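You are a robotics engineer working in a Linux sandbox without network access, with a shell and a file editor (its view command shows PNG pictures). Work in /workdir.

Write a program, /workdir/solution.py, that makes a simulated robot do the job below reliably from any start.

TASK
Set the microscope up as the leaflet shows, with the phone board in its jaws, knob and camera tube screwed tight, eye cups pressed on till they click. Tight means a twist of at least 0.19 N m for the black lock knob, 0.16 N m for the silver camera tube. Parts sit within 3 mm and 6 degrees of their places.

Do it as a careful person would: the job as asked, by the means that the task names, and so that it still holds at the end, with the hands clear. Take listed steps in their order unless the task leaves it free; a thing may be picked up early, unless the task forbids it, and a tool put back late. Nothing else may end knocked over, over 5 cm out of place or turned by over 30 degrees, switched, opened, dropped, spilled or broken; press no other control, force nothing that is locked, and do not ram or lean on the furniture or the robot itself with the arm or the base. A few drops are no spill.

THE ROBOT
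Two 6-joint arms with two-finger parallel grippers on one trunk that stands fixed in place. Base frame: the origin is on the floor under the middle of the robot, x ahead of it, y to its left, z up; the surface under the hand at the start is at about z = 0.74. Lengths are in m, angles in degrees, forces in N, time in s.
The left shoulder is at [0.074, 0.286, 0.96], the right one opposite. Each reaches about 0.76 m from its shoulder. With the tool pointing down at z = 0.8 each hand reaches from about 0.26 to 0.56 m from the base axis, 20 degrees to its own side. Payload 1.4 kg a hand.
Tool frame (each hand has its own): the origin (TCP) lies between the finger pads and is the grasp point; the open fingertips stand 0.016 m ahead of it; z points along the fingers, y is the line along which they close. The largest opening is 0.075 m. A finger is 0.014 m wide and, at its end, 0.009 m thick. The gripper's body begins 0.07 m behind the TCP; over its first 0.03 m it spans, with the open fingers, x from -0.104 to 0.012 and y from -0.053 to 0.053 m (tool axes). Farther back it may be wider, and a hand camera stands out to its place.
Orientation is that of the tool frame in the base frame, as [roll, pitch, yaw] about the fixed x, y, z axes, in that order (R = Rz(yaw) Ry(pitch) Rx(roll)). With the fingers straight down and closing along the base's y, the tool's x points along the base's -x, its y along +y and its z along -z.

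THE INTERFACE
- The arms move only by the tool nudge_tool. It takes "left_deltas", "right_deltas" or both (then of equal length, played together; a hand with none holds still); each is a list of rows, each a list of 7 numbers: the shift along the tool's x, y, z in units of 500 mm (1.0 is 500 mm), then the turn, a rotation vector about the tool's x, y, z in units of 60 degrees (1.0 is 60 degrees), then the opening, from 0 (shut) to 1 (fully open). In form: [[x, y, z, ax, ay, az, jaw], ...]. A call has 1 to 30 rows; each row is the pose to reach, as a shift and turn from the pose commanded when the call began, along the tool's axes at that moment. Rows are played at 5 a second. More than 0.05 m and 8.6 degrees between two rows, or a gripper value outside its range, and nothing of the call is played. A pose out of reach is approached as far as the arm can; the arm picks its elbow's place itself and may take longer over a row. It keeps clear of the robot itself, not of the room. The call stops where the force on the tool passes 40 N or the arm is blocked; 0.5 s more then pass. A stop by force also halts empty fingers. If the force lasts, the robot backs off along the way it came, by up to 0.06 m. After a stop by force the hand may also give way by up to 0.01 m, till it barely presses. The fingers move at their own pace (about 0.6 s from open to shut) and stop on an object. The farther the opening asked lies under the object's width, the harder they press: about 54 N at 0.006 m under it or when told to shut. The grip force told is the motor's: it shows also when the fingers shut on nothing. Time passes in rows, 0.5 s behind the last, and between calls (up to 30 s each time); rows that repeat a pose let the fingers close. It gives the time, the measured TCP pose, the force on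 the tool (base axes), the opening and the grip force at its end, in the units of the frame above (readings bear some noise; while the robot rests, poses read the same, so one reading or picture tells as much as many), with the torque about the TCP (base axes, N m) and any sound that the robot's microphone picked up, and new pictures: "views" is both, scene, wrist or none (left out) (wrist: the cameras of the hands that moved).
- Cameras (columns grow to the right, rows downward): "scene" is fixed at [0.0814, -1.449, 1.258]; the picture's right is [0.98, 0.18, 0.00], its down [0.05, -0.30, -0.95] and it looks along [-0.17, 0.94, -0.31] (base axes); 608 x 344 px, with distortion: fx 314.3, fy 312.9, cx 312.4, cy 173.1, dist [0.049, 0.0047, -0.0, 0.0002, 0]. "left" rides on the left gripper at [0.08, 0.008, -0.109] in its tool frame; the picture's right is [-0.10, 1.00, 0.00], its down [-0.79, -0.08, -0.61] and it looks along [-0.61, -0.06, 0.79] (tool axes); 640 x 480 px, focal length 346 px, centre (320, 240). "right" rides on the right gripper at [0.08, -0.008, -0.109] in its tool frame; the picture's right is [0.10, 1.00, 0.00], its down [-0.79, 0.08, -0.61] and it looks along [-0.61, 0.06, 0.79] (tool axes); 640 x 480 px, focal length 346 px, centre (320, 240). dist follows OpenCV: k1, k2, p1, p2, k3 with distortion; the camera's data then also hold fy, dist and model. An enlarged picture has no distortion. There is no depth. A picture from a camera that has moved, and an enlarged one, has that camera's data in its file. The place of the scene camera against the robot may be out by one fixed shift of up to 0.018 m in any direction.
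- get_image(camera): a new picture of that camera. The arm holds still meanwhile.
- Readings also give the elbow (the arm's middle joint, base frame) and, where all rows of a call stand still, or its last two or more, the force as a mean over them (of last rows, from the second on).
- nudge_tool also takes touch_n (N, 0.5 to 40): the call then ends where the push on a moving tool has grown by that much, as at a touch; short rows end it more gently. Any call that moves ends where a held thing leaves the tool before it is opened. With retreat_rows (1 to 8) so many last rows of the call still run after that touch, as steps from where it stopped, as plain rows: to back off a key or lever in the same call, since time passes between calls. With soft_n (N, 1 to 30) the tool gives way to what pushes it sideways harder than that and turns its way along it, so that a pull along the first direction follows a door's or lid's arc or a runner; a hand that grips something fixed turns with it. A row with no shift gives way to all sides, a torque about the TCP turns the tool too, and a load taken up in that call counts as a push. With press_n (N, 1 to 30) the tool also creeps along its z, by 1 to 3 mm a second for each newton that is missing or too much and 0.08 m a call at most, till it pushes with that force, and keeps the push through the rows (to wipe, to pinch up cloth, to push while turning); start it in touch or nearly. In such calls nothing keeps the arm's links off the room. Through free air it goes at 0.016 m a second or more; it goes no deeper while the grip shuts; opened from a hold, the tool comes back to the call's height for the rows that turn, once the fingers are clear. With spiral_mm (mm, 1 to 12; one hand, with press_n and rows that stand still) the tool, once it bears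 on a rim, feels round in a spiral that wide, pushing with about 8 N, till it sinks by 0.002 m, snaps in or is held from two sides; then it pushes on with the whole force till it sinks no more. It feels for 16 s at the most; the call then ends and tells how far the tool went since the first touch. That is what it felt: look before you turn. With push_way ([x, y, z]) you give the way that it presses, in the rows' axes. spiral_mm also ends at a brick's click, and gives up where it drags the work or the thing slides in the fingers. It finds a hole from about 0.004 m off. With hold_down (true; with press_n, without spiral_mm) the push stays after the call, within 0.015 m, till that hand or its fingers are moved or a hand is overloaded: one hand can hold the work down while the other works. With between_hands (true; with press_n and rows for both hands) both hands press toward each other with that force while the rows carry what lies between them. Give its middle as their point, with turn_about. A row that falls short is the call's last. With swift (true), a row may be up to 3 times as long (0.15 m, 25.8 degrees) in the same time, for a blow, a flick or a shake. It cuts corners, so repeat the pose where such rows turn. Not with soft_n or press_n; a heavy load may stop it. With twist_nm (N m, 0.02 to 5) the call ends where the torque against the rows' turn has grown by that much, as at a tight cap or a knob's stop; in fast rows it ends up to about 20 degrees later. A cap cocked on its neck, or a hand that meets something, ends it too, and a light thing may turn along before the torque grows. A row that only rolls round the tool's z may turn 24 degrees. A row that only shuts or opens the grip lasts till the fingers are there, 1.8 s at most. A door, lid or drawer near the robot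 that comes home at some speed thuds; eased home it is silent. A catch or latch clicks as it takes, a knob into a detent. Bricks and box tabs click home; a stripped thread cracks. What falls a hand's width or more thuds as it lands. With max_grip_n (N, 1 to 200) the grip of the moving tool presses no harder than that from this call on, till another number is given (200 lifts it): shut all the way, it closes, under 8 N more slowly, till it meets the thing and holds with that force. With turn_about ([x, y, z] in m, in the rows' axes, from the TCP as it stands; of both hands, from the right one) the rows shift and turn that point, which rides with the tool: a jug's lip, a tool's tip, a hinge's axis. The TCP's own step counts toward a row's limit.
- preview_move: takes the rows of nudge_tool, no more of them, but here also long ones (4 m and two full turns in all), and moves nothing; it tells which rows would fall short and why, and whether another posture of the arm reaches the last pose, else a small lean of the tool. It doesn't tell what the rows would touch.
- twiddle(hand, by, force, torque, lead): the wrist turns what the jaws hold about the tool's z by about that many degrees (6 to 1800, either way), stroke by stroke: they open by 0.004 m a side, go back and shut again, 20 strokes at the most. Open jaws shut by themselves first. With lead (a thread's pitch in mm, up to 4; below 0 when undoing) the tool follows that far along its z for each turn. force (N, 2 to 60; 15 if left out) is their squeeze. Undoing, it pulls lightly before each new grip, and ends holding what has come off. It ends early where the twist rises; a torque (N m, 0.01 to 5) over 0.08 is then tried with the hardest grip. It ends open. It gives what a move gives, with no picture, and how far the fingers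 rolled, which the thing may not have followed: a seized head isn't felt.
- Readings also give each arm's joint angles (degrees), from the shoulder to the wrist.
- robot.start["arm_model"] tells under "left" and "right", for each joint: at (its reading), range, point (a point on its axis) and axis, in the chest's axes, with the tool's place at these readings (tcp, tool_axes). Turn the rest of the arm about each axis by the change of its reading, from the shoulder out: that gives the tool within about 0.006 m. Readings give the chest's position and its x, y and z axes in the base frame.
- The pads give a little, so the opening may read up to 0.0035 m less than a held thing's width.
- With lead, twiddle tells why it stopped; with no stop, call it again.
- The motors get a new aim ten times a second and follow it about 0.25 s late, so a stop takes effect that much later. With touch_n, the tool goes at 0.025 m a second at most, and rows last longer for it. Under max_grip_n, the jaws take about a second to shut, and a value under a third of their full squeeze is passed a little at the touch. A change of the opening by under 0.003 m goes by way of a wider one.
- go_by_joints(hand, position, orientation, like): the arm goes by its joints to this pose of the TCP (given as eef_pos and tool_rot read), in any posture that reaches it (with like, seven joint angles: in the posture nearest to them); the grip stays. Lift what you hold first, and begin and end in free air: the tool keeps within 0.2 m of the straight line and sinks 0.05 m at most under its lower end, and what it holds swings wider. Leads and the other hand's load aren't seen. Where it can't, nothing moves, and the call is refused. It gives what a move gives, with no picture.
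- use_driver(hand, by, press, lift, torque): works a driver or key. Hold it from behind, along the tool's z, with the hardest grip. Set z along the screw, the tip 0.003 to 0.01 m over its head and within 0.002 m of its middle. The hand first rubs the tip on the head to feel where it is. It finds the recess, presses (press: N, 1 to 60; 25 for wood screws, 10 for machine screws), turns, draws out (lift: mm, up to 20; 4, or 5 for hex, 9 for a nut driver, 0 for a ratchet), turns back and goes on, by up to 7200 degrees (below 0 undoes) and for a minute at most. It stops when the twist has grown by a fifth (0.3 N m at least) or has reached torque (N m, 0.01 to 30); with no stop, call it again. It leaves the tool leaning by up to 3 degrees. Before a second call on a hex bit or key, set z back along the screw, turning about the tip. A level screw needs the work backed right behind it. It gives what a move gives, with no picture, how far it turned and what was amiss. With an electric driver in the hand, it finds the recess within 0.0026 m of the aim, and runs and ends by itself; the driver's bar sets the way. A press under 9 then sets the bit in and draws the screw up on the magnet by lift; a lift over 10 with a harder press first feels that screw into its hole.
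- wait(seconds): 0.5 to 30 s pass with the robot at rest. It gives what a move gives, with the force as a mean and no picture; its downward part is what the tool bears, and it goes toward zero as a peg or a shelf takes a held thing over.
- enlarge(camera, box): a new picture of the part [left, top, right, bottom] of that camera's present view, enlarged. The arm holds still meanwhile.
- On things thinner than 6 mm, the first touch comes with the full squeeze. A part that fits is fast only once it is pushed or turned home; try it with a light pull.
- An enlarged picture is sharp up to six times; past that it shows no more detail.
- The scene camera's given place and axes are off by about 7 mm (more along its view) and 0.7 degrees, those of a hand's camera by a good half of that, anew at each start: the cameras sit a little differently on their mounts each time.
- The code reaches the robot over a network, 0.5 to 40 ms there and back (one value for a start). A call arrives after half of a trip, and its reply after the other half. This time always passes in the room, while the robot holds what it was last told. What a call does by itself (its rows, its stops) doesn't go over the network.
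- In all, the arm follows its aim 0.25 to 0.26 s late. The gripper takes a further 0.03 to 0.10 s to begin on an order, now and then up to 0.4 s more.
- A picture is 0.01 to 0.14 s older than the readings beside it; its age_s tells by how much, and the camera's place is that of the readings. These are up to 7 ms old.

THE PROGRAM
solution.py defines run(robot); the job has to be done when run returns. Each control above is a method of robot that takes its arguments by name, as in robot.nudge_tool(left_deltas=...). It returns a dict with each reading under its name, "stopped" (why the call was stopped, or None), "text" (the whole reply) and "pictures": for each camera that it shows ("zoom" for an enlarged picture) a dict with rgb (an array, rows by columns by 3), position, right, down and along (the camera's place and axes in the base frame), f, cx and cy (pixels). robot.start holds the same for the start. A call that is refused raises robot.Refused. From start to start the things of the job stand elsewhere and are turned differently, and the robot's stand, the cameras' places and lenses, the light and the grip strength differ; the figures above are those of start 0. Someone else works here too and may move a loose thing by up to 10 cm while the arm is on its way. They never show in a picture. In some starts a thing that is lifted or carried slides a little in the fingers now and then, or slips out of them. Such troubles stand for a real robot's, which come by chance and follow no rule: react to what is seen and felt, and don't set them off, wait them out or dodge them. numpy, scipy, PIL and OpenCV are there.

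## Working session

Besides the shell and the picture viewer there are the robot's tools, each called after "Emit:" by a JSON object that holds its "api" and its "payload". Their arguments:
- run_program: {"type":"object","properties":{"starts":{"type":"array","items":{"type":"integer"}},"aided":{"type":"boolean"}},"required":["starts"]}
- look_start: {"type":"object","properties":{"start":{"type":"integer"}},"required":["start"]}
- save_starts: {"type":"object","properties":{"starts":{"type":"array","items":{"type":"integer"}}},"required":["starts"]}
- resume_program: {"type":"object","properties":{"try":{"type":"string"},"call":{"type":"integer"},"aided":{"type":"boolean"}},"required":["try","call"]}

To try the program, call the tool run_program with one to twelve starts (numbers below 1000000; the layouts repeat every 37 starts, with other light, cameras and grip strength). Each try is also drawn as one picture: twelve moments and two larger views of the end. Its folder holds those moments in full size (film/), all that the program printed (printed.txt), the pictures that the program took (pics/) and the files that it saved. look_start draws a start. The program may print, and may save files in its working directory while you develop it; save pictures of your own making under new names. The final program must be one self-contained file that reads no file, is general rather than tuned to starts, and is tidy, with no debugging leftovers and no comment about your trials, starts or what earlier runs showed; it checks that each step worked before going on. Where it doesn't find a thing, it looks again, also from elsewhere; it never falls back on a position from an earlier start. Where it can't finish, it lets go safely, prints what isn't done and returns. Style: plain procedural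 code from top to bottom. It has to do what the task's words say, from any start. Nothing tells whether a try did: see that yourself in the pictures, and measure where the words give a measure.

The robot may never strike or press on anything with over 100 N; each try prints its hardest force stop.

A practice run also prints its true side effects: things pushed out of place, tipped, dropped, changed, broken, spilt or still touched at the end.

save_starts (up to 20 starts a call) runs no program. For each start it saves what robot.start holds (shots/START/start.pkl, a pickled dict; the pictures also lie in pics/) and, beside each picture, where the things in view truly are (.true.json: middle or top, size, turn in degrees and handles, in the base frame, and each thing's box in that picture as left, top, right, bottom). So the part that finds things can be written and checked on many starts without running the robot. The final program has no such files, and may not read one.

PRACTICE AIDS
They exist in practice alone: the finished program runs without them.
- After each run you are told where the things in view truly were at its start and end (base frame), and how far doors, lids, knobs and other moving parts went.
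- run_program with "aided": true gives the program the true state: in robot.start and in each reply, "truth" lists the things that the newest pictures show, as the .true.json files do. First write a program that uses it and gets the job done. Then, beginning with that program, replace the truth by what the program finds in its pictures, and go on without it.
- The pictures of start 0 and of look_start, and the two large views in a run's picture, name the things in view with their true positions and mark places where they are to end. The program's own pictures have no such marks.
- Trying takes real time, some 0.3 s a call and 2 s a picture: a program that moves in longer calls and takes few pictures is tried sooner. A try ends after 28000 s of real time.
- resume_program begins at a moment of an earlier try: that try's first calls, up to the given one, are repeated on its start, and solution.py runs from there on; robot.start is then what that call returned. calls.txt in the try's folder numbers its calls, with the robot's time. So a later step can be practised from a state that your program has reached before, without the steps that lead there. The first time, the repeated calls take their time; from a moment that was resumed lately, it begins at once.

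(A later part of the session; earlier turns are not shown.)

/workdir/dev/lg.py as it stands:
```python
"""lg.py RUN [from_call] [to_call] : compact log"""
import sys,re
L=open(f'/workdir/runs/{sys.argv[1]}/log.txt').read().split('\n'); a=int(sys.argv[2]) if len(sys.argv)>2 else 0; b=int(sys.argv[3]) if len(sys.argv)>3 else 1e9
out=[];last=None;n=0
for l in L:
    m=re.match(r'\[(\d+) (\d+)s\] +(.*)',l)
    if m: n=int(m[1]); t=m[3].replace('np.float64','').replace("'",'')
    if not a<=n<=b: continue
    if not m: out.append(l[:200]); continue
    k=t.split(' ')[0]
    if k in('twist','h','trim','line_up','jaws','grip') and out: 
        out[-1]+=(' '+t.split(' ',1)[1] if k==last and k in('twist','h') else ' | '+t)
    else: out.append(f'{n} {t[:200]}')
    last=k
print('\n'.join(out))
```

View /workdir/tmp/a.png

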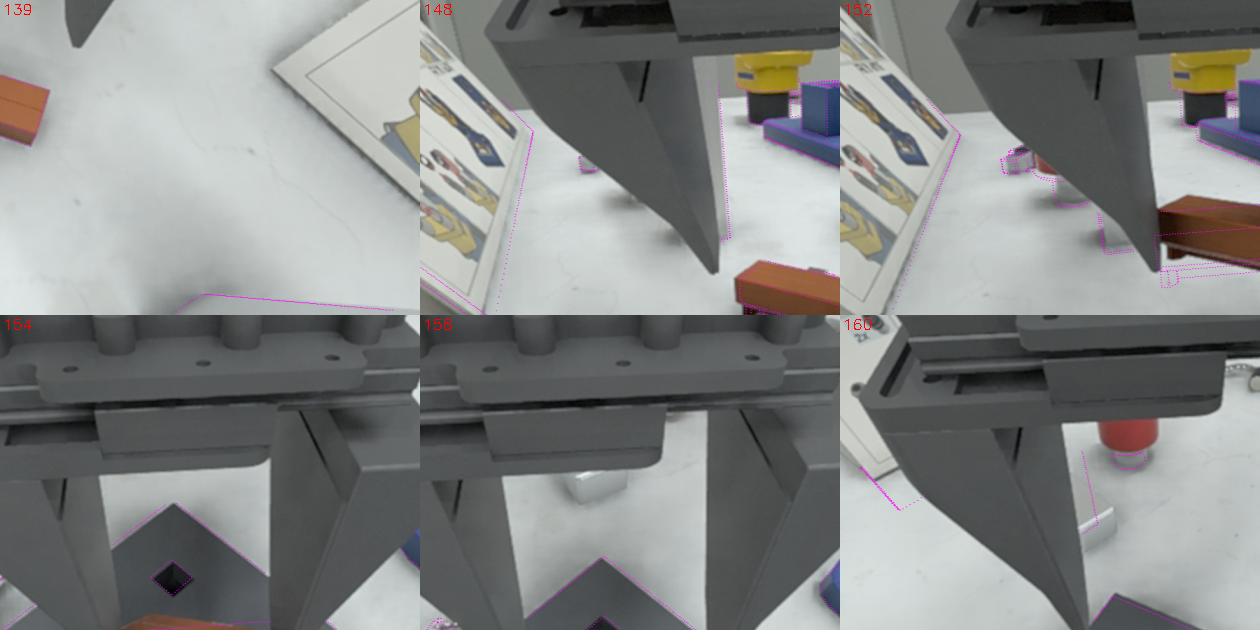

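```bash
cd /workdir && python dev/lg.py 046_start29 0 345 | cut -c1-190 | grep -v "^[0-9]* look $" | grep -v "^[0-9]* follow\|^[0-9]* look [a-z]* 0.[5-9][0-9]/[0-2]" | head -120
```

```text
37 FOUND base 310.6 -102.3 773.0 tilt 0
53 FOUND tray 322.0 172.5 750.5 tilt 0
53 FOUND arm 381.2 -482.7 765.0 tilt 0
53 FOUND body 496.7 -114.2 802.0 tilt 0
53 FOUND carton 741.4 400.2 825.0 tilt 0
53 FOUND box 407.4 584.5 775.5 tilt 0
53 FOUND plate 250.7 -324.0 745.0 tilt 0
53 FOUND jaw 364.2 33.9 750.0 tilt 90
53 FOUND knob 404.2 -244.4 749.0 tilt 0
53 FOUND jaw 278.8 308.4 750.0 tilt 89
53 FOUND sleeve 380.1 -327.0 764.0 tilt 0
53 FOUND column 495.4 129.8 817.0 tilt 0
53 FOUND cup 411.6 326.7 747.5 tilt 0
53 FOUND cup 322.0 424.0 747.5 tilt 0
53 FOUND board 228.3 -458.0 754.0 tilt 0
53 FOUND eyepiece 383.4 387.8 766.0 tilt 0
53 FOUND camera 189.7 91.2 768.0 tilt 0
53 FOUND lamp 470.8 323.9 749.0 tilt 90
53 FOUND lamp 556.0 288.2 749.0 tilt 89
53 FOUND eyepiece 553.1 201.0 766.0 tilt 0
53 FOUND tube 193.4 402.8 757.0 tilt 0
59 guesses jaw 3 3 0.68/90 0.31/92 0.28/44 0.27/86 0.26/24
59 FOUND jaw 363.5 34.3 750.0 tilt 90
65 guesses lamp 3 3 0.63/91 0.37/91 0.35/92 0.32/92 0.25/69
65 FOUND lamp 471.2 323.8 749.0 tilt 91
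71 guesses jaw 3 3 0.69/89 0.43/99 0.42/81 0.35/99 0.30/46
71 FOUND jaw 278.7 308.5 750.0 tilt 89
77 guesses lamp 3 3 0.61/91 0.39/91 0.39/91 0.30/90 0.29/69
77 FOUND lamp 556.1 288.8 749.0 tilt 91
77 STATE s0 missing []
77 MOVE plate (right, (2.22), 250.3 -323.4 rest 0, tilt, 0, -17.9 13.8 149.6 17.3 89.9 53.6)
85 MOVE plate (right, (0.31), goal, tilt, 0, 48.1 29.2 117.1 33.6 89.0 -47.1) | grip (0.91, slid, 0.7)
106 STATE s1 after plate
106 MOVE jaw (left, (13.05), 369.6 46.8 rest 89, tilt, 15, 41.7 44.1 94.3 47.2 103.2 107.8)
106 MOVE jaw (left, (19.26), 267.5 300.8 rest 88, tilt, 7, -14.0 26.1 131.9 29.5 83.8 33.8)
115 MOVE jaw (left, (10.84), 375.8 209.4 rest 90, tilt, 14, 13.0 24.0 123.8 25.1 79.5 -43.7) | grip (0.74, slid, 0.5)
121 MOVE jaw (left, (7.88), 376.2 211.6 rest 89, tilt, 52, -6.6 20.7 148.0 -14.8 42.7 -51.6)
127 MOVE jaw (left, (5.4), 369.3 221.0 rest 0, tilt, 36, 35.1 50.1 94.3 61.1 117.8 -46.7) | grip (0.71, slid, 1.0)
133 look jaw 0.02/0.4 [0.5 0.0 -0.0 | -0.0 0.0 -0.5]
133 FIND AGAIN jaw
139 guesses jaw 3 3 0.72/90 0.37/3 0.35/93 0.34/3 0.31/42
139 FOUND jaw 370.3 198.6 771.0 tilt 90
139 MOVE jaw (right, (3.49), 370.6 211.7 rest 89, tilt, 52, 51.6 52.5 87.8 -6.5 60.4 -30.9)
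149 MOVE jaw (right, (0.47), goal, tilt, 38, 4.5 24.3 146.3 7.5 51.6 89.8) | grip (0.84, slid, 0.5)
160 MOVE jaw (left, (19.8), 267.3 301.1 rest 89, tilt, 4, 4.3 9.8 153.2 16.5 86.3 -112.4)
169 PRINT Trying again: the fingers did not close on the jaw as they should.
169 FIND AGAIN jaw
175 guesses jaw 3 3 0.75/89 0.44/81 0.41/34 0.40/97 0.31/8
175 FOUND jaw 268.8 298.2 750.0 tilt 89
175 MOVE jaw None
175 MOVE jaw None
175 SWAP False
175 MOVE jaw None
175 SHOVE jaw (left, 60.6 35.0 0.0, atop, 28)
181 FIND AGAIN jaw
187 guesses jaw 3 3 0.82/89 0.39/96 0.37/83 0.35/10 0.33/37
187 FOUND jaw 326.4 338.1 750.0 tilt 89
187 MOVE jaw (left, (16.41), 314.8 344.6 rest 88, tilt, 16, -7.9 19.5 138.6 11.2 80.3 -35.2)
193 MOVE jaw (left, (14.71), 313.3 358.8 rest 90, tilt, 11, -6.7 19.6 135.6 21.9 79.4 -64.1) | grip (0.78, slid, 0.2)
199 MOVE jaw (left, (12.34), 312.5 358.2 rest 89, tilt, 1, -18.6 20.4 138.3 23.6 89.3 103.9)
206 MOVE jaw (left, (10.76), 375.9 209.2 rest 90, tilt, 1, 18.8 32.5 111.1 39.5 89.6 -38.9) | grip (0.73, slid, 0.4)
213 MOVE jaw (left, (7.89), 376.2 208.1 rest 90, tilt, 53, -6.1 21.0 148.0 -15.4 42.1 -51.6)
219 MOVE jaw (left, (5.49), 369.2 220.9 rest 0, tilt, 35, 35.2 50.1 94.5 60.7 117.5 -47.1) | grip (0.76, slid, 0.8)
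225 look jaw 0.02/0.1 [-0.0 0.0 0.0 | -0.0 0.0 -0.4]
225 FIND AGAIN jaw
231 guesses jaw 3 3 0.69/90 0.36/93 0.34/4 0.28/41 0.28/91
231 FOUND jaw 368.5 197.4 771.0 tilt 90
231 MOVE jaw (right, (5.91), 368.8 210.7 rest 89, tilt, 37, 54.7 57.8 68.1 21.3 69.7 -34.4)
241 MOVE jaw (right, (4.45), 309.7 -259.8 rest 43, tilt, 8, 18.5 27.3 127.8 31.1 95.2 -46.1) | grip (0.70, slid, 1.0)
247 MOVE jaw (right, (1.63), 310.4 -261.6 rest 43, tilt, 44, -13.8 14.5 155.5 -3.5 47.2 -73.7)
253 MOVE jaw (right, (0.23), goal, tilt, 0, 52.3 32.6 107.9 39.3 89.0 -43.0) | grip (0.81, slid, 4.3)
263 STATE s2 after jaw
263 MOVE board (right, (7.68), 227.2 -457.6 rest 0, tilt, 7, -54.1 24.2 132.8 28.5 85.3 38.3)
270 MOVE board (right, (5.8), 228.3 -458.0 rest 0, tilt, 7, -26.3 14.6 148.6 16.7 96.6 -98.8) | grip (0.70, slid, 3.5)
277 MOVE board (right, (2.07), 228.5 -459.1 rest 0, tilt, 8, -47.7 14.9 143.1 18.6 96.9 59.5)
284 MOVE board (right, (0.23), goal, tilt, 8, 45.0 22.8 122.4 29.3 83.3 -49.8) | grip (0.70, slid, 0.2)
297 STATE s3 after board
297 MOVE lamp (left, (18.2), 457.1 282.2 rest 90, tilt, 1, 2.8 43.8 97.5 41.3 88.8 -86.4)
297 MOVE lamp (left, (19.44), 547.5 331.2 rest 90, tilt, 8, -7.7 55.9 75.6 45.3 83.7 113.1)
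303 look lamp 0.01/0.5 [0.2 1.4 0.2 | 0.2 -0.0 0.1]
303 PRINT Trying again: the lamp is not where it was.
303 FIND AGAIN lamp
309 guesses lamp 3 3 0.13*/86 0.11/90 0.11/69 0.10*/70 0.08/90
315 guesses lamp 3 3 0.61/92 0.42/92 0.39/90 0.35/91 0.29/90
315 FOUND lamp 505.7 249.3 749.0 tilt 92
315 MOVE lamp (left, (18.07), 486.9 209.5 rest 92, tilt, 48, -6.6 59.4 73.9 62.3 42.8 -105.5)
315 MOVE lamp (left, (19.43), 547.6 331.3 rest 90, tilt, 8, -7.7 56.0 75.4 45.4 83.7 113.1)
317 look lamp 0.48/1.3 [1.1 0.6 -1.9 | -0.7 -0.5 0.4]
321 MOVE lamp (left, (5.83), 409.4 90.6 rest 0, tilt, 43, 8.8 41.3 114.2 19.2 46.5 104.1) | grip (0.60, slid, 1.4)
324 look tray 0.05/1.5 [-0.0 1.9 0.4 | 0.3 -0.0 0.2] ; lamp 0.59/1.2 [-0.4 0.2 0.2 | 0.2 0.5 -0.4]
324 PRINT Trying again: the tray is not where it was.
324 FIND AGAIN tray
329 MOVE lamp (left, (5.88), 411.7 81.3 rest 0, tilt, 43, 10.2 40.7 116.8 13.1 46.7 110.4) | grip (0.58, slid, 0.7) | grip (0.59, slid, 0.8)
341 look lamp 0.35/1.5 [-0.4 0.8 3.0 | -1.2 -1.4 -0.9]
343 look lamp 0.49/0.6 [0.2 1.5 0.1 | 1.6 -0.3 -0.7]
343 MOVE lamp (left, (0.6), 413.2 80.9 rest 1, tilt, 32, 35.7 30.5 114.7 10.6 107.6 35.2)
345 look lamp 0.42/2.6 [-0.2 -0.2 -4.6 | -0.5 0.3 0.2]
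345 PRINT Trying again: the lamp is not where it was.
345 FIND AGAIN lamp
```

```bash
cd /workdir && sed -n 215,520p src/70_plan.py
```

```text
    return np.where(slack > least_slack, price, NEVER)


def within_reach(world, thing, **fields):
    """Makes links of these tool poses, for each hand those that it can reach."""
    links, found = np.zeros(len(fields["tool"]), LINK), []
    for name, values in fields.items():
        links[name] = values
    for h, hand in enumerate(HANDS):
        some = links[norm(links["tool"][:, :3, 3] - shoulder_of(hand)[:3, 3]) < 0.8]
        if len(some):
            some["hand"] = h
            some["price"] += posture_price(world, hand, some["tool"], KINDS[thing["kind"]][2], np.where(some["held"], 1.5, 3.5))
            found.append(some[some["price"] < NEVER])
    return found


def links_at(world, thing, stops, first, grasps, widths):
    """All ways in which a hand can reach the thing at the stations from the first on, if only the table were there.

    Where it has to go into something, it costs more if its foot is out of the camera's sight."""
    if len(stops) == first:
        return []
    poses = np.array([stop["at"] for stop in stops[first:]])[:, None] @ likenesses(thing["kind"])
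    levels, which = np.unique(poses[..., 2, :].reshape(-1, 4).round(4), axis=0, return_inverse=True)
    heights = np.einsum("li,gij->lgj", levels, grasps)
    centres, radii = hand_balls(widths + 0.008)
    lowest = np.array([(np.einsum("gi,gbi->gb", height[:, :3], centres) - radii).min(1) + height[:, 3] for height in heights])
    pairs, links = np.argwhere(((lowest > TABLE - 0.002) & (heights[..., 2] < 0.2))[which.ravel()]), []
    for spot, grasp in (some.T for some in np.array_split(pairs, len(pairs) // 20000 + 1)):
        stop, width = first + spot // poses.shape[1], widths[grasp]
        hosted = np.array([each["host"] is not None for each in stops])[stop]
        feet = inverse(grasps @ mount_of(world, "left"))[grasp, :3, 3]
        links += within_reach(world, thing, stop=stop, grasp=grasp, tool=poses.reshape(-1, 4, 4)[spot] @ grasps[grasp], width=width,
                              price=4.0 * hosted * (np.abs(feet[:, 1]) > 0.6 * feet[:, 2]),
                              opening=np.where(hosted, width + 0.008, loose_width(width)),
                              held=(thing["on"] in HANDS) & (grasp == len(grasps) - 1))
    return links


def over_table(tools, widths):
    """Whether the hand clears the table at these tool poses."""
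    centres, radii = hand_balls(0)
    spread = np.r_[np.ones(len(finger_points()[0])), np.zeros(len(radii) - len(finger_points()[0]))] * np.sign(centres[0, :, 1])
    lowest = tools[:, 2, :3] @ centres[0].T + np.outer(tools[:, 2, 1] * widths / 2, spread) - radii
    return lowest.min(1) + tools[:, 2, 3] > TABLE + 0.0015


def skewed_links(world, thing, grasps, widths, count=40000):
    """Ways to take a thing that lies awkwardly: the fingers come a little aside or askew, and square it as they shut."""
    shape, at, rng = thing["shape"], place_of(world, thing), np.random.default_rng(0)
    squares = likenesses(thing["kind"])[:, None] @ grasps
    spot, grasp = rng.choice(np.argwhere((at @ squares)[..., 2, 2] < -0.5), count).T
    skews = rng.uniform(-1, 1, (3, count)) * rng.uniform(0.3, 1, (3, count))
    aside, lean, spin = skews * np.array([5, 6, 6] if thing["sunk"] else [5, 28, 35])[:, None]
    tools = at @ squares[spot, grasp] @ mm(aside, 0, 8) @ turn("x", lean) @ turn("z", spin) @ mm(z=-8)
    free = over_table(tools, widths[grasp] + 0.008)
    links = np.concatenate([np.zeros(0, LINK)] + within_reach(world, thing, grasp=grasp[free], tool=tools[free], width=widths[grasp[free]],
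                                                              price=3 + 3 * (skews[:, free] ** 2).sum(0), skewed=True))
    links = links[rng.permutation(len(links))[:5000]]
    tools, margin = inverse(at) @ links["tool"], rng.uniform(3, 6, len(links))
    x, y, z = np.moveaxis(apply(inverse(tools), shape["skin"]), -1, 0) / MM
    between = (z < 19) & (x < 9) & (x > np.interp(z, *np.array(FINGER_STEPS)[::-1, :2].T) - 3)
    low, high = y.min(1, initial=0, where=between), y.max(1, initial=0, where=between)
    tools = tools @ mm(y=(low + high) / 2)
    links["tool"], links["opening"] = at @ tools, np.maximum((high - low) * MM, links["width"]) + 2 * margin * MM
    links["price"] += 6 / margin
    return links[(links["opening"] <= OPENING) & (own_room(shape, tools, links["opening"], (0, 0.015)) > 0.0025)]


def room_prices(world, thing, hand, stops, links):
    """Prices for how tight it is for the hand to come to these links' poses, to grip or let go, and to leave.

    What is still ahead needs room to spare, since the thing will not lie just as planned."""
    outs = np.array([stops[k]["way"] * (stops[k]["travel"] + 0.02) for k in links["stop"]])
    twists = np.array([stops[k]["twist"] for k in links["stop"]])
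    tools, widths, wide, lenience = links["tool"], links["width"], links["opening"], 0.002 * links["held"] + 0.0005 * (links["stop"] == 0)
    moves = [(tools, wide, 0.0015), (tools, widths - 0.0015, 0.0012), (pose(None, outs) @ tools, widths, 0.005),
             (tools @ shift(z=-BACK_OFF), wide, 0.005)]
    if twists.any():
        seats = np.array([stops[k]["at"] for k in links["stop"]])
        moves.append((seats @ turn("z", -twists) @ inverse(seats) @ tools, wide, 0.0015))
    sight = np.linspace(tools[:, :3, 3], (tools @ mount_of(world, hand))[:, :3, 3], 8)
    prices = 3.0 * (solid_distance(trunk_shape(), sight.reshape(-1, 3)) < 0.008).reshape(8, -1).any(0)
    prices += 4 * np.clip(1 - trunk_room(hand, reading_for(world, hand, tools), wide) / 0.012, 0, 1)
    narrow = np.zeros(len(links), bool)
    for poses, openings, least in moves:
        some = np.flatnonzero(prices < NEVER)
        if len(some):
            q = reading_for(world, hand, poses[some])
            room = room_at(world, hand, q, openings[some], thing, far=0.012) + lenience[some]
            prices[some] += np.where((room > least) & (slack_of(q) > 2 - 600 * lenience[some]), 0.002 / np.maximum(room, 0.001) - 1 / 6, NEVER)
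            prices[some] += 0.08 * np.maximum(40 - q[:, 2], 0)
            narrow[some] |= (room < least + 0.001) | (slack_of(q) < 4.5)
    return np.maximum(prices, 0) + 4 * narrow * (lenience == 0)


def room_round(world, thing, points):
    """How far points are from all things on the bench but this one."""
    room = np.full(points.shape[:-1], 0.15)
    for other in present(world):
        if other is not thing and other["on"] not in HANDS:
            room = np.minimum(room, solid_distance(other["shape"], apply(inverse(place_of(world, other)), points.reshape(-1, 3))).reshape(room.shape))
    return room


def unease(places):
    """How awkward places are for the arms: near the trunk, or far from both shoulders."""
    reach = np.minimum(*(norm(places[..., :2] - shoulder_of(hand)[:2, 3]) for hand in HANDS))
    return sum(np.maximum(over, 0) for over in (0.33 - places[..., 0], reach - 0.44, 2 * (reach - 0.58)))


def free_spots(world, thing, count):
    """Roomy and handy places on the table, and some on the tray."""
    spots = np.stack(np.meshgrid(np.arange(0.26, 0.62, 0.015), np.arange(world["right end"], 0.48, 0.015), [TABLE + 0.003]), -1).reshape(-1, 3)
    spots = spots[table_room(world, spots) > min(thing["shape"]["radius"], 0.045) + 0.025]
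    radius, room, chosen = thing["shape"]["radius"], room_round(world, thing, spots), []
    worth = np.where(room > 0.5 * radius + 0.012, np.minimum(room, radius + 0.05) - 0.4 * unease(spots), -np.inf)
    while len(chosen) < count and worth.max() > -1:
        chosen.append([*spots[worth.argmax(), :2], TABLE])
        worth[norm(spots - chosen[-1]) < 0.08] = -np.inf
    on_tray = [(x, y, 21) for x in (-50, 50) for y in (-42, 44)] if radius < 0.055 else [(0, -40, 21), (0, 40, 21)]
    return chosen + [spot for tray in present(world, "tray") for spot in apply(tray["at"], np.array(on_tray) * MM)]


def resting_stations(world, thing, count=7):
    """Where a thing can be set down to take it anew: on free table, on the tray or in one of its holes, or on its stand."""
    kind, shape, stops = thing["kind"], thing["shape"], []
    spots, lay = free_spots(world, thing, count), thing["taken"]["station"]["at"] if thing["on"] in HANDS else place_of(world, thing)
    for rest, firmness in zip(*rest_poses(kind)):
        if spots and (kind in TOP_HEAVY or rest[2, 2] > 0.999 or (lay[2, 2] < 0.8 and firmness > 5)):
            spins = turn("z", np.arange(0, 360 / (KINDS[kind][1] if abs(rest[2, 2]) > 0.999 else 1), 30))
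            poses = (pose(None, spots)[:, None] @ spins @ rest).reshape(-1, 4, 4)
            room = room_round(world, thing, apply(shift(z=0.007) @ poses, shape["skin"][:80])).min(1)
            stops += [station(at, toll=2 + 10 / (firmness + 2) + 0.5 * (at[2, 3] - rest[2, 3] > TABLE + 0.01)) for at in poses[room > 0.005]]
    for tray in present(world, "tray"):
        for kinds, at, _, foot in TRAY_HOLES:
            seat = tray["at"] @ mm(*at, foot + 5)
            if kind in kinds and kind == "lamp" and room_round(world, thing, apply(seat, [[0, 0, 0.04], [0, 0, 0.06]])).min() > 0.025:
                stops += [station(seat @ turn("z", spin), tray, (16 - foot) * MM, toll=4.5) for spin in (0, 90, 180, 270)]
    for stand in present(world, "stand") if kind == "board" else ():
        stops += [station(stand["at"] @ mm(z=STAND_HEIGHT) @ turn("z", spin), toll=3) for spin in range(0, 360, 15)]
    for stop, before in itertools.product(stops, thing["left at"]):
        stop["toll"] += 4 * (norm(stop["at"][:3, 3] - before[:3, 3]) < 0.03 and angle_of(inverse(before) @ stop["at"]) < 20)
    return stops


def without_parts(world, *kept):
    """The world as it would be if the loose parts, but for these, were not there."""
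    return dict(world, things=[t for t in world["things"] if t["fitted"] or t["kind"] not in GRIPS or any(t is k for k in kept)])


def least_prices(links, holds, at_stops, at_holds, tolls, grip_prices):
    """Spreads prices from stations to holds and from holds to stations; tolls are due on the way through either."""
    for _ in range(5):
        np.minimum.at(at_holds, holds, (at_stops + tolls)[links["stop"]] + links["price"])
        np.minimum.at(at_stops, links["stop"], (at_holds + grip_prices)[holds] + links["price"])
    return at_stops, at_holds


def cheapest_chain(world, thing, stops, ends, links, grip_prices, pushy):
    """The cheapest chain of stations and holds that leads to one of the stations 1 to ends.

    Only links that may matter are checked for room. Gives the links that are left, those of the chain and its price."""
    held, prices, batch = thing["on"] in HANDS, np.tile(grip_prices, 2), 60
    tolls = np.array([stop["toll"] * (k > ends) for k, stop in enumerate(stops)])
    while True:
        k, holds = links["stop"], links["hand"] * len(grip_prices) + links["grasp"]
        from_stops, from_holds, to_stops, to_holds = (np.full(n, NEVER) for n in (len(stops), len(prices)) * 2)
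        from_stops[0], from_holds[holds[links["held"]]], to_stops[1:1 + ends] = NEVER * held, 0, 0
        least_prices(links, holds, from_stops, from_holds, tolls, prices)
        least_prices(links, holds, to_stops, to_holds, tolls, prices)
        taking, leaving = from_stops[k] + to_holds[holds], from_holds[holds] + to_stops[k]
        totals = links["price"] + tolls[k] + prices[holds] + np.minimum(taking, leaving)
        order = np.argsort(totals)[:(totals < NEVER).sum()]
        starts = order[links["held"][order] if held else k[order] == 0]
        if not len(starts):
            return links, None, NEVER
        chain = np.r_[starts[0], np.flatnonzero(totals < totals[starts[0]] + 1e-6)]
        if links["sure"][chain].all():
            return links, links[chain], totals[starts[0]]
        unsure, batch = order[~links["sure"][order]], min(2 * batch, 1000)
        unsure = np.r_[unsure[k[unsure] <= ends][:batch], unsure[k[unsure] > ends][:batch // 2]]
        for h, hand in enumerate(HANDS):
            if len(some := unsure[links["hand"][unsure] == h]):
                extra = room_prices(world, thing, hand, stops, links[some])
                if pushy and (extra >= NEVER).any():
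                    extra[extra >= NEVER] = 8 + room_prices(without_parts(world), thing, hand, stops, links[some[extra >= NEVER]])
                links["price"][some] += extra
        links["sure"][unsure] = True
        links = links[links["price"] < NEVER]


def next_move(world, thing, goals, pushy=False):
    """What to do next to bring a thing to one of the goals: hand, station, tool pose and so on, or None.

    Stops on the way, and then skewed grips, are thought of only if there is no good way without them.
    A pushy plan takes it that loose parts can be moved out of its way."""
    grasps, widths, grip_prices = grasps_of(thing["kind"])
    held = thing["on"] in HANDS
    if held:
        grasps, widths, grip_prices = np.vstack([grasps, inverse(thing["at"])[None]]), np.r_[widths, thing["width"]], np.r_[grip_prices, 0]
    stops, links = [station(place_of(world, thing), travel=thing["sunk"])] + goals, np.zeros(0, LINK)
    for stage, good_enough in enumerate((5, 17, NEVER)):
        first = len(stops) * stage
        if stage == 1:
            stops += resting_stations(world, thing)
        if stage < 2:
            links = np.concatenate([links, *links_at(world, thing, stops, max(first, held), grasps, widths)])
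        elif not held:
            links = np.concatenate([links, skewed_links(world, thing, grasps, widths)])
        links = links[~links["held"] | (links["hand"] == (thing["on"] == "right"))]
        links, chain, price = cheapest_chain(world, thing, stops, len(goals), links, grip_prices, pushy)
        if price < good_enough + 9 * pushy and chain is not None:
            link = chain[0]
            squares = stops[link["stop"]]["at"] @ likenesses(thing["kind"]) @ grasps[link["grasp"]]
            return {"hand": HANDS[link["hand"]], "station": stops[link["stop"]], "price": price, "chain": chain, "stops": stops,
                    "square": squares[angle_of(inverse(link["tool"]) @ squares).argmin()],
                    **{name: link[name].astype(float) for name in ("tool", "width", "opening", "skewed")}}
    return None


def shove_ways(world, thing):
    """The shifts over the table that are free for a thing, and how much room and ease it gains by each."""
    at = place_of(world, thing)
    points, centre = apply(at, thing["shape"]["skin"][:120]), apply(at, thing["shape"]["centre"])
    ways = (turn("z", np.arange(0, 360, 15.0))[:, None, :3, 0] * np.array([[0.025], [0.045], [0.07], [0.11]])).reshape(-1, 3)
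    paths = shift(*np.moveaxis(ways[:, None] * np.linspace(0, 1, 7)[:, None], -1, 0))
    room, ends = room_round(world, thing, apply(paths, points + 0.004 * UP)), centre + ways
    gain = np.minimum(room[:, -1], 0.045).mean(1) - 0.5 * unease(ends) - 0.05 * norm(ways) + world["dice"].normal(0, 0.002, len(ways))
    gain -= np.minimum(room[0, 0], 0.045).mean() - 0.5 * unease(centre)
    room = room.min(2)
    free = (gain > -0.008) & (room.min(1) > np.minimum(room[:, 0], 0.002) - 0.002) & (ends[:, 1] > min(centre[1], world["right end"])) & \
        (table_room(world, ends) > min(table_room(world, centre) - 0.005, 0.05)) & (ends[:, 0] > min(centre[0] - 0.005, 0.28))
    return ways[free], gain[free]


def poses_near(world, thing, hand, atop, count=30000):
    """Tool poses at which the shut fingers can come down on a thing or close beside it; leans that reach are tried more often."""
    shape, at, rng = thing["shape"], place_of(world, thing), world["dice"]
    points, spins = apply(at, shape["skin"]), turn("z", rng.uniform(0, 360, (3, count)))
    tools = spins[1] @ turn("y", 180 - rng.uniform(0, 55, count)) @ spins[2]
    for _ in range(3):
        tips = rng.choice(points, count) + spins[0, :, :3, 0] * rng.uniform(0.009, 0.028, (count, 1)) * (0.2 if atop else 1)
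        tips[:, 2] = tips[:, 2] + 0.009 if atop else np.clip(tips[:, 2] - 0.005, points[:, 2].min() + 0.005, points[:, 2].min() + 0.02)
        leans = rng.choice(tools, count)[:, :3, :3] @ Rotation.from_rotvec(rng.normal(0, 0.07, (count, 3))).as_matrix()
        tools = pose(leans, tips) @ mm(z=-14)
        q = reading_for(world, hand, tools)
        free = (slack_of(q) > 3) & over_table(tools, 0)
        if atop:
            free &= solid_distance(shape, apply(inverse(at), tips - 0.012 * UP)) < -0.002
        free[free] = trunk_room(hand, q[free], 0.0) > 0.001
        if not len(tools := tools[free][:4000]):
            break
    for up, least in ((0, 0.002), (0.012, 0.002), (0.04, 0.008)):
        if len(tools):
            raised = shift(z=up) @ tools
            q, gap = reading_for(world, hand, raised), own_room(shape, inverse(at) @ raised, 0, [0])
            tools = tools[(gap > 0.003) & (up + 0.008 > gap * (up == 0)) & (slack_of(q) > 3) & (room_at(world, hand, q, 0.0, thing, far=0.01) > least)]
    return tools[:500]


def best_shove(world, thing):
    """A hand, a tool pose and a shift with which the shut fingers push a thing to a better place; or None.

    A low thing can also be dragged from on top, which the last value tells."""
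    shape, at, (ways, gains) = thing["shape"], place_of(world, thing), shove_ways(world, thing)
    best, low = (NEVER, None), bool(np.ptp(apply(at, shape["points"])[:, 2]) < 0.023)
    for hand, atop in itertools.product(HANDS, {False, low}) if len(ways) else ():
        if not len(tools := poses_near(world, thing, hand, atop)):
            continue
        bites = [own_room(shape, inverse(at) @ pose(None, 0.011 * (-UP if atop else unit(way))) @ tools, 0, [0]) for way in ways]
        way, tool = np.nonzero(np.array(bites) < -0.002)
        levers = apply(tools[tool], [0, 0, 0.012]) - apply(at, shape["centre"])
        off_centre = np.abs(np.cross(levers, unit(ways[way]))[:, 2]) + atop * (0.005 + 0.2 * norm(levers))
        prices = 100 * (off_centre - gains[way]) + posture_price(world, hand, tools, 0, 3)[tool] / 2
        for some in np.array_split(np.argsort(prices)[:6000], 10) if len(prices) >= 10 else ():
            for part, up, least in ((1, 0, 0.001), (0.66, 0, 0.001), (0.33, 0, 0.001), (1, 0.04, 0.005)):
                if len(some := some[prices[some] < best[0]]):
                    q = reading_for(world, hand, pose(None, part * ways[way[some]] + up * UP) @ tools[tool[some]])
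                    some = some[(slack_of(q) > 3) & (room_at(world, hand, q, 0.0, thing, far=0.01) > least)]
            if len(some):
                best = prices[some[0]], (hand, tools[tool[some[0]]], ways[way[some[0]]], atop)
    return best[1]


def bearing(hand, place):
    way = place - shoulder_of(hand)[:3, 3]
    return np.degrees(np.arctan2(way[1], way[0]))


def viewpoints(world, hand, target, distance, azimuth=None, tilt=20.0, roll=0.0):
    """Postures that show a point above the fingers in the hand's picture, the nearest to the wish first."""
    mount = mount_of(world, hand)
    azimuth = bearing(hand, target) if azimuth is None else azimuth
    far, around, lean, spin = (v.ravel() for v in np.meshgrid([1, 0.88, 0.76, 1.15], np.arange(-60, 61, 20.0),
                                                              np.arange(-10, 66, 5.0), [-40, -20, 0, 20, 40]))
    cameras = pose(None, target) @ turn("z", azimuth + around) @ \
        turn("y", 180 - lean) @ turn("z", 90 + roll + spin) @ shift(z=-distance * far) @ turn("x", -20)
    q = reading_for(world, hand, cameras @ inverse(mount))
    price = 8 * np.abs(1 - far) + np.abs(around) / 40 + np.abs(lean - tilt) / 20 + np.abs(spin) / 40
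    q = q[np.argsort(price)]
    return q[slack_of(q) > 3][:120]
```

```bash
cd /workdir && python dev/lg.py 046_start29 345 980 | cut -c1-170 | grep -v "^[0-9]* look $" | grep -v "^[0-9]* follow\|^[0-9]* look [a-z]* 0.[5-9][0-9]/[0-2]" | awk '/FAR/{n++; if(n>8)next} {print}' | head -130; grep -n "look tray" runs/046_start29/log.txt | cut -c1-120 | head -20
```

```text
345 look lamp 0.42/2.6 [-0.2 -0.2 -4.6 | -0.5 0.3 0.2]
345 PRINT Trying again: the lamp is not where it was.
345 FIND AGAIN lamp
347 MOVE lamp (left, (0.65), 413.2 80.9 rest 4, tilt, 35, 36.7 30.1 117.8 4.9 110.9 35.6)
349 look lamp 0.46/1.0 [-0.2 0.6 -0.4 | 0.4 0.1 -0.4]
353 MOVE lamp (left, (0.18), goal, tilt, 30, 51.6 36.1 100.1 26.8 112.2 51.4) | grip (0.52, slid, 3.6) | grip (0.55, slid, 3.1)
362 MOVE lamp None
362 MOVE lamp None
362 SWAP False
362 MOVE lamp (left, (22.66), 547.7 331.2 rest 89, tilt, 8, -7.8 56.0 75.1 45.8 83.4 113.0)
362 PUT ASIDE eyepiece
362 MOVE eyepiece (left, (0.12), 383.3 388.5 rest 0, tilt, 7, -15.4 32.8 111.3 31.5 89.1 -0.1)
368 MOVE eyepiece (left, (0.06), goal, tilt, 8, -21.1 39.3 100.0 35.2 89.1 -3.9) | grip (0.80, slid, 0.2)
374 PUT ASIDE cup
374 MOVE cup (left, (1.39), 411.9 326.2 rest 0, tilt, 1, -7.1 42.1 100.1 39.6 89.7 24.4)
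380 MOVE cup (left, (0.22), goal, tilt, 0, 46.3 27.5 119.4 35.1 88.1 -56.4) | grip (0.64, slid, 0.2)
386 MOVE lamp (left, (13.87), 547.7 331.3 rest 89, tilt, 8, -7.8 56.0 75.2 45.5 83.7 113.0)
393 MOVE lamp (left, (11.49), 421.6 334.6 rest 90, tilt, 8, -5.2 47.2 93.3 50.0 90.2 -2.6) | grip (0.59, slid, 1.1) | grip (0.59, slid, 1.0)
399 MOVE lamp (left, (8.35), 422.3 334.0 rest 90, tilt, 45, -8.8 23.7 157.0 -43.8 83.3 -4.8)
405 MOVE lamp (left, (5.6), 414.3 238.9 rest 0, tilt, 45, -15.5 47.8 103.5 45.3 45.9 72.9) | grip (0.58, slid, 0.8) | grip (0.57, slid, 0.9)
414 MOVE lamp (left, (0.92), 414.7 239.5 rest 4, tilt, 42, 13.0 19.2 144.2 -22.3 100.0 12.8)
421 MOVE lamp (left, (0.29), goal, tilt, 37, 63.3 62.2 53.0 48.7 122.1 61.8) | grip (0.61, slid, 0.4)
430 STATE s4 after lamp
430 MOVE sleeve (right, (1.11), 378.5 -326.4 rest 0, tilt, 45, 10.4 19.3 142.8 -5.3 129.3 51.9)
430 MOVE knob (right, (1.13), 403.2 -245.0 rest 0, tilt, 0, 3.0 37.2 109.1 34.1 89.3 58.4)
430 MOVE body (right, (0.64), 497.1 -112.4 rest 0, tilt, 7, 26.9 56.1 59.5 60.1 83.3 -59.0)
430 MOVE camera (left, (1.46), 190.6 90.9 rest 0, tilt, 30, 34.8 36.9 116.0 50.9 66.8 46.0)
430 MOVE cup (right, (1.83), 290.7 105.3 rest 0, tilt, 0, 55.5 53.8 71.3 55.0 89.1 81.2)
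430 MOVE column (left, (1.41), 496.9 131.2 rest 0, tilt, 38, 27.1 34.2 99.3 21.1 116.1 42.9)
437 MOVE column (left, (0.4), goal, tilt, 37, 43.5 41.7 81.1 30.4 63.1 -36.2)
438 FAR 0.4 0.9 -1.4 -6.2 -2.9 -0.3 None
440 FAR 0.7 1.0 -2.0 -7.3 -3.9 -0.8 None
442 FAR 0.8 1.0 -1.9 -7.3 -4.0 -0.7 None
442 PRINT Trying again: the arm found no free way.
442 MOVE column (left, (3.26), goal, tilt, 37, 43.5 41.7 81.1 30.4 63.0 -36.2)
444 FAR 0.9 0.9 -1.7 -7.4 -3.8 -0.5 None
446 FAR 1.0 0.9 -0.2 -7.5 -3.8 -0.6 None
448 FAR 1.0 0.9 0.0 -7.5 -3.8 0.1 None
448 PRINT Trying again: the arm found no free way.
448 MOVE column (left, (4.41), 292.7 156.6 rest 0, tilt, 37, 16.9 1.2 137.1 31.4 53.4 -66.5)
452 FAR -0.4 2.6 2.9 -2.2 6.5 -2.4 None
454 FAR -0.6 2.6 3.3 -1.6 7.2 -2.8 None
454 PRINT Trying again: the arm found no free way.
454 MOVE column (left, (4.61), 292.7 156.6 rest 0, tilt, 37, 21.9 -9.4 149.0 11.3 67.2 -29.3)
460 PRINT Trying again: the arm found no free way.
460 MOVE column (left, (4.73), 292.7 156.6 rest 0, tilt, 37, 45.0 14.9 120.5 58.3 124.9 110.9)
466 PRINT Trying again: the arm found no free way.
466 MOVE column (left, (4.79), 292.7 156.6 rest 0, tilt, 37, 16.6 14.2 121.7 56.6 52.6 -104.1)
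473 PRINT Trying again: the arm found no free way.
473 MOVE column (left, (4.95), 545.0 437.1 rest 0, tilt, 37, -13.8 36.6 96.8 12.3 99.8 15.3) | grip (0.76, slid, 17.3)
481 look column 0.59/3.5 [-6.7 -0.7 -3.5 | 0.2 0.4 -1.6]
481 MOVE column (left, (3.13), 577.6 448.1 rest 0, tilt, 23, -15.5 55.2 56.5 48.5 95.2 15.2)
483 look column 0.64/3.2 [-3.6 2.1 -4.1 | -0.1 0.3 1.3]
488 MOVE column (left, (1.43), goal, tilt, 22, 47.1 52.0 58.5 54.3 73.8 -37.2) | grip (0.82, slid, 2.9)
497 work_in
502 STATE s5 after column
502 MOVE sleeve (right, (1.11), 378.4 -326.4 rest 0, tilt, 45, 10.4 19.3 142.8 -5.3 129.3 51.9)
511 MOVE sleeve (right, (0.41), goal, tilt, 45, 40.6 13.6 131.0 -2.2 116.7 26.4) | grip (0.88, slid, 1.1)
513 look base None ; column 0.70/3.2 | line_up miss 0.89
516 work_in
521 STATE s6 after sleeve
521 MOVE arm (right, (0.44), 321.1 -493.0 rest 0, tilt, 8, -38.6 27.9 117.4 28.9 94.6 36.3)
527 MOVE arm (right, (0.13), goal, tilt, 8, 34.5 29.4 86.1 60.5 82.7 -60.3) | grip (0.61, slid, 0.2)
537 STATE s7 after arm
537 MOVE knob (right, (1.13), 403.3 -245.0 rest 0, tilt, 0, 2.9 37.1 109.2 34.0 89.4 58.5)
544 MOVE knob (right, (0.17), goal, tilt, 1, 38.9 27.2 82.0 70.5 89.7 -86.6) | grip (0.63, slid, 0.3)
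553 look knob 0.49/1.4 [-0.4 -1.1 0.5 | -0.2 1.4 0.2]
553 STROKE right 24 tilt 0
631 STOPPED stopped in row 19 (right hand): the torque grew by the amount asked; the commanded pose is
638 STATE s8 after knob
638 MOVE body (right, (0.63), 497.0 -112.3 rest 0, tilt, 0, 28.9 62.4 48.3 69.3 89.5 -56.8)
645 MOVE body (right, (0.11), goal, tilt, 1, 36.8 18.1 102.1 60.1 89.6 31.4) | grip (0.60, slid, 0.2)
656 STATE s9 after body
656 MOVE tube (left, (4.75), 193.3 403.3 rest 0, tilt, 30, -20.7 37.8 123.9 49.2 100.9 -18.3)
664 MOVE tube (left, (3.62), 377.2 107.5 rest 0, tilt, 30, 11.8 46.7 96.4 49.8 60.5 71.6) | grip (0.68, slid, 0.3)
670 MOVE tube (right, (0.68), 379.4 107.5 rest 0, tilt, 15, 52.5 60.4 56.1 48.6 91.1 2.6)
679 MOVE tube (right, (0.11), goal, tilt, 16, 40.3 5.5 105.2 53.9 88.3 -10.1) | grip (0.80, slid, 0.2)
688 STROKE right 24 tilt 7
725 STOPPED stopped in row 3 (right hand): the torque grew by the amount asked; the commanded pose is 
734 STATE s10 after tube
734 MOVE camera (left, (1.49), 190.6 90.9 rest 0, tilt, 30, 34.7 37.0 116.1 50.7 66.7 46.2)
740 SHORT r as the arm can: row 9 (row 9: the arm would meet the robots body; short by 0.004 m and 0.0 degrees)
741 PRINT Trying again: the fingers did not get round the camera.
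741 MOVE camera (right, (6.15), 178.1 92.0 rest 0, tilt, 23, 60.2 55.3 74.2 61.9 68.9 55.4)
748 SHORT ar as the arm can: row 12 (row 12: the arm would meet the robots body; short by 0.004 m and 0.0 degrees)
749 PRINT Trying again: the fingers did not get round the camera.
749 MOVE camera (left, (7.38), 177.3 91.1 rest 0, tilt, 30, 40.3 39.6 111.5 56.0 70.0 37.0)
759 look camera None
759 MOVE camera (left, (0.37), goal, tilt, 31, 72.3 29.9 76.4 65.7 118.0 -106.7) | grip (0.73, slid, 1.8)
769 STATE s11 after camera
769 MOVE eyepiece (left, (0.89), 410.9 438.9 rest 0, tilt, 7, -24.6 37.5 100.6 42.2 96.6 68.3)
776 MOVE eyepiece (left, (0.28), goal, tilt, 31, 72.0 24.4 79.3 62.5 116.3 25.7) | grip (0.79, slid, 0.5)
781 work_in
794 MOVE eyepiece (left, (1.2), 553.2 203.1 rest 0, tilt, 30, 16.0 58.0 63.8 52.2 118.1 73.3)
800 MOVE eyepiece (left, (0.47), goal, tilt, 15, 68.8 31.7 66.6 69.5 81.7 -80.3) | grip (0.84, slid, 0.4)
810 STATE s12 after eyepiece
810 MOVE cup (right, (1.84), 290.7 105.2 rest 0, tilt, 0, 66.0 56.7 65.6 57.8 89.1 -73.3)
816 look cup 0.10/0.9 [-0.9 1.7 -0.1 | -0.0 -0.0 -0.3]
816 PRINT Trying again: the cup is not where it was.
816 FIND AGAIN cup
825 guesses cup 3 3 0.36/90 0.27/90 0.27/90 0.27/90 0.26*/86
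825 FOUND cup 321.2 103.5 777.9 tilt 90
825 look cup 0.41/1.0 [0.2 -1.5 -0.8 | 0.3 -0.1 0.4]
825 MOVE cup (left, (7.07), 324.9 111.0 rest 89, tilt, 9, 44.8 29.3 116.1 30.5 95.1 -42.2)
825 MOVE cup (left, (2.04), 321.7 423.8 rest 0, tilt, 8, -27.3 26.5 127.2 22.0 94.4 34.7)
833 MOVE cup (left, (0.51), goal, tilt, 32, 73.3 23.1 76.8 66.4 116.9 26.5) | grip (0.62, slid, 0.4)
841 SOUND [heard: snap] | jaws 44.5 0.0
845 MOVE cup (right, (7.16), 324.9 110.9 rest 89, tilt, 17, 59.7 46.8 83.0 32.7 88.7 -36.6)
850 look cup 0.47/0.9 [0.3 -1.6 0.6 | 0.1 0.5 0.4]
854 MOVE cup (right, (1.37), goal, tilt, 69, -0.3 2.8 138.2 57.6 21.5 39.4) | grip (0.48, slid, 1.2) | grip (0.48, slid, 1.3)
917 PRINT Trying again: the cup did not go in.
917 FIND AGAIN base
921 MOVE cup (right, (6.32), goal, tilt, 69, 0.2 2.2 138.6 56.9 21.4 40.6) | grip (0.49, slid, 1.0) | grip (0.36, slid, 26.1)
978 CAPPED

326:[324 2320s]  look tray 0.05/1.5 [-0.0 1.9 0.4 | 0.3 -0.0 0.2] ; lamp 0.59/1.2 [-0.4 0.2 0.2 | 0.2 0.5 -0.4]
329:[329 2349s]  look tray 0.94/2.4 [13.8 -2.6 -0.4 | -0.0 -0.1 2.7]
333:[334 2381s]  look tray 0.95/1.0 [0.9 -0.4 0.3 | -0.1 -0.1 -0.1]
356:[353 2442s]  look tray 0.94/2.8 [0.1 4.6 0.3 | 0.0 0.0 -0.4] ; lamp 0.45/1.1 [0.0 -0.1 -0.6 | 0.3 0.1 0.2]
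431:[407 2661s]  look tray 0.88/1.3 [-0.7 0.0 0.4 | -0.1 -0.0 0.2]
449:[421 2700s]  look tray 0.96/1.1 [-0.6 1.4 0.1 | 0.0 0.0 -0.6] ; lamp 0.67/0.7 [0.1 0.6 0.1 | 0.2 0.0 -0.1]
```

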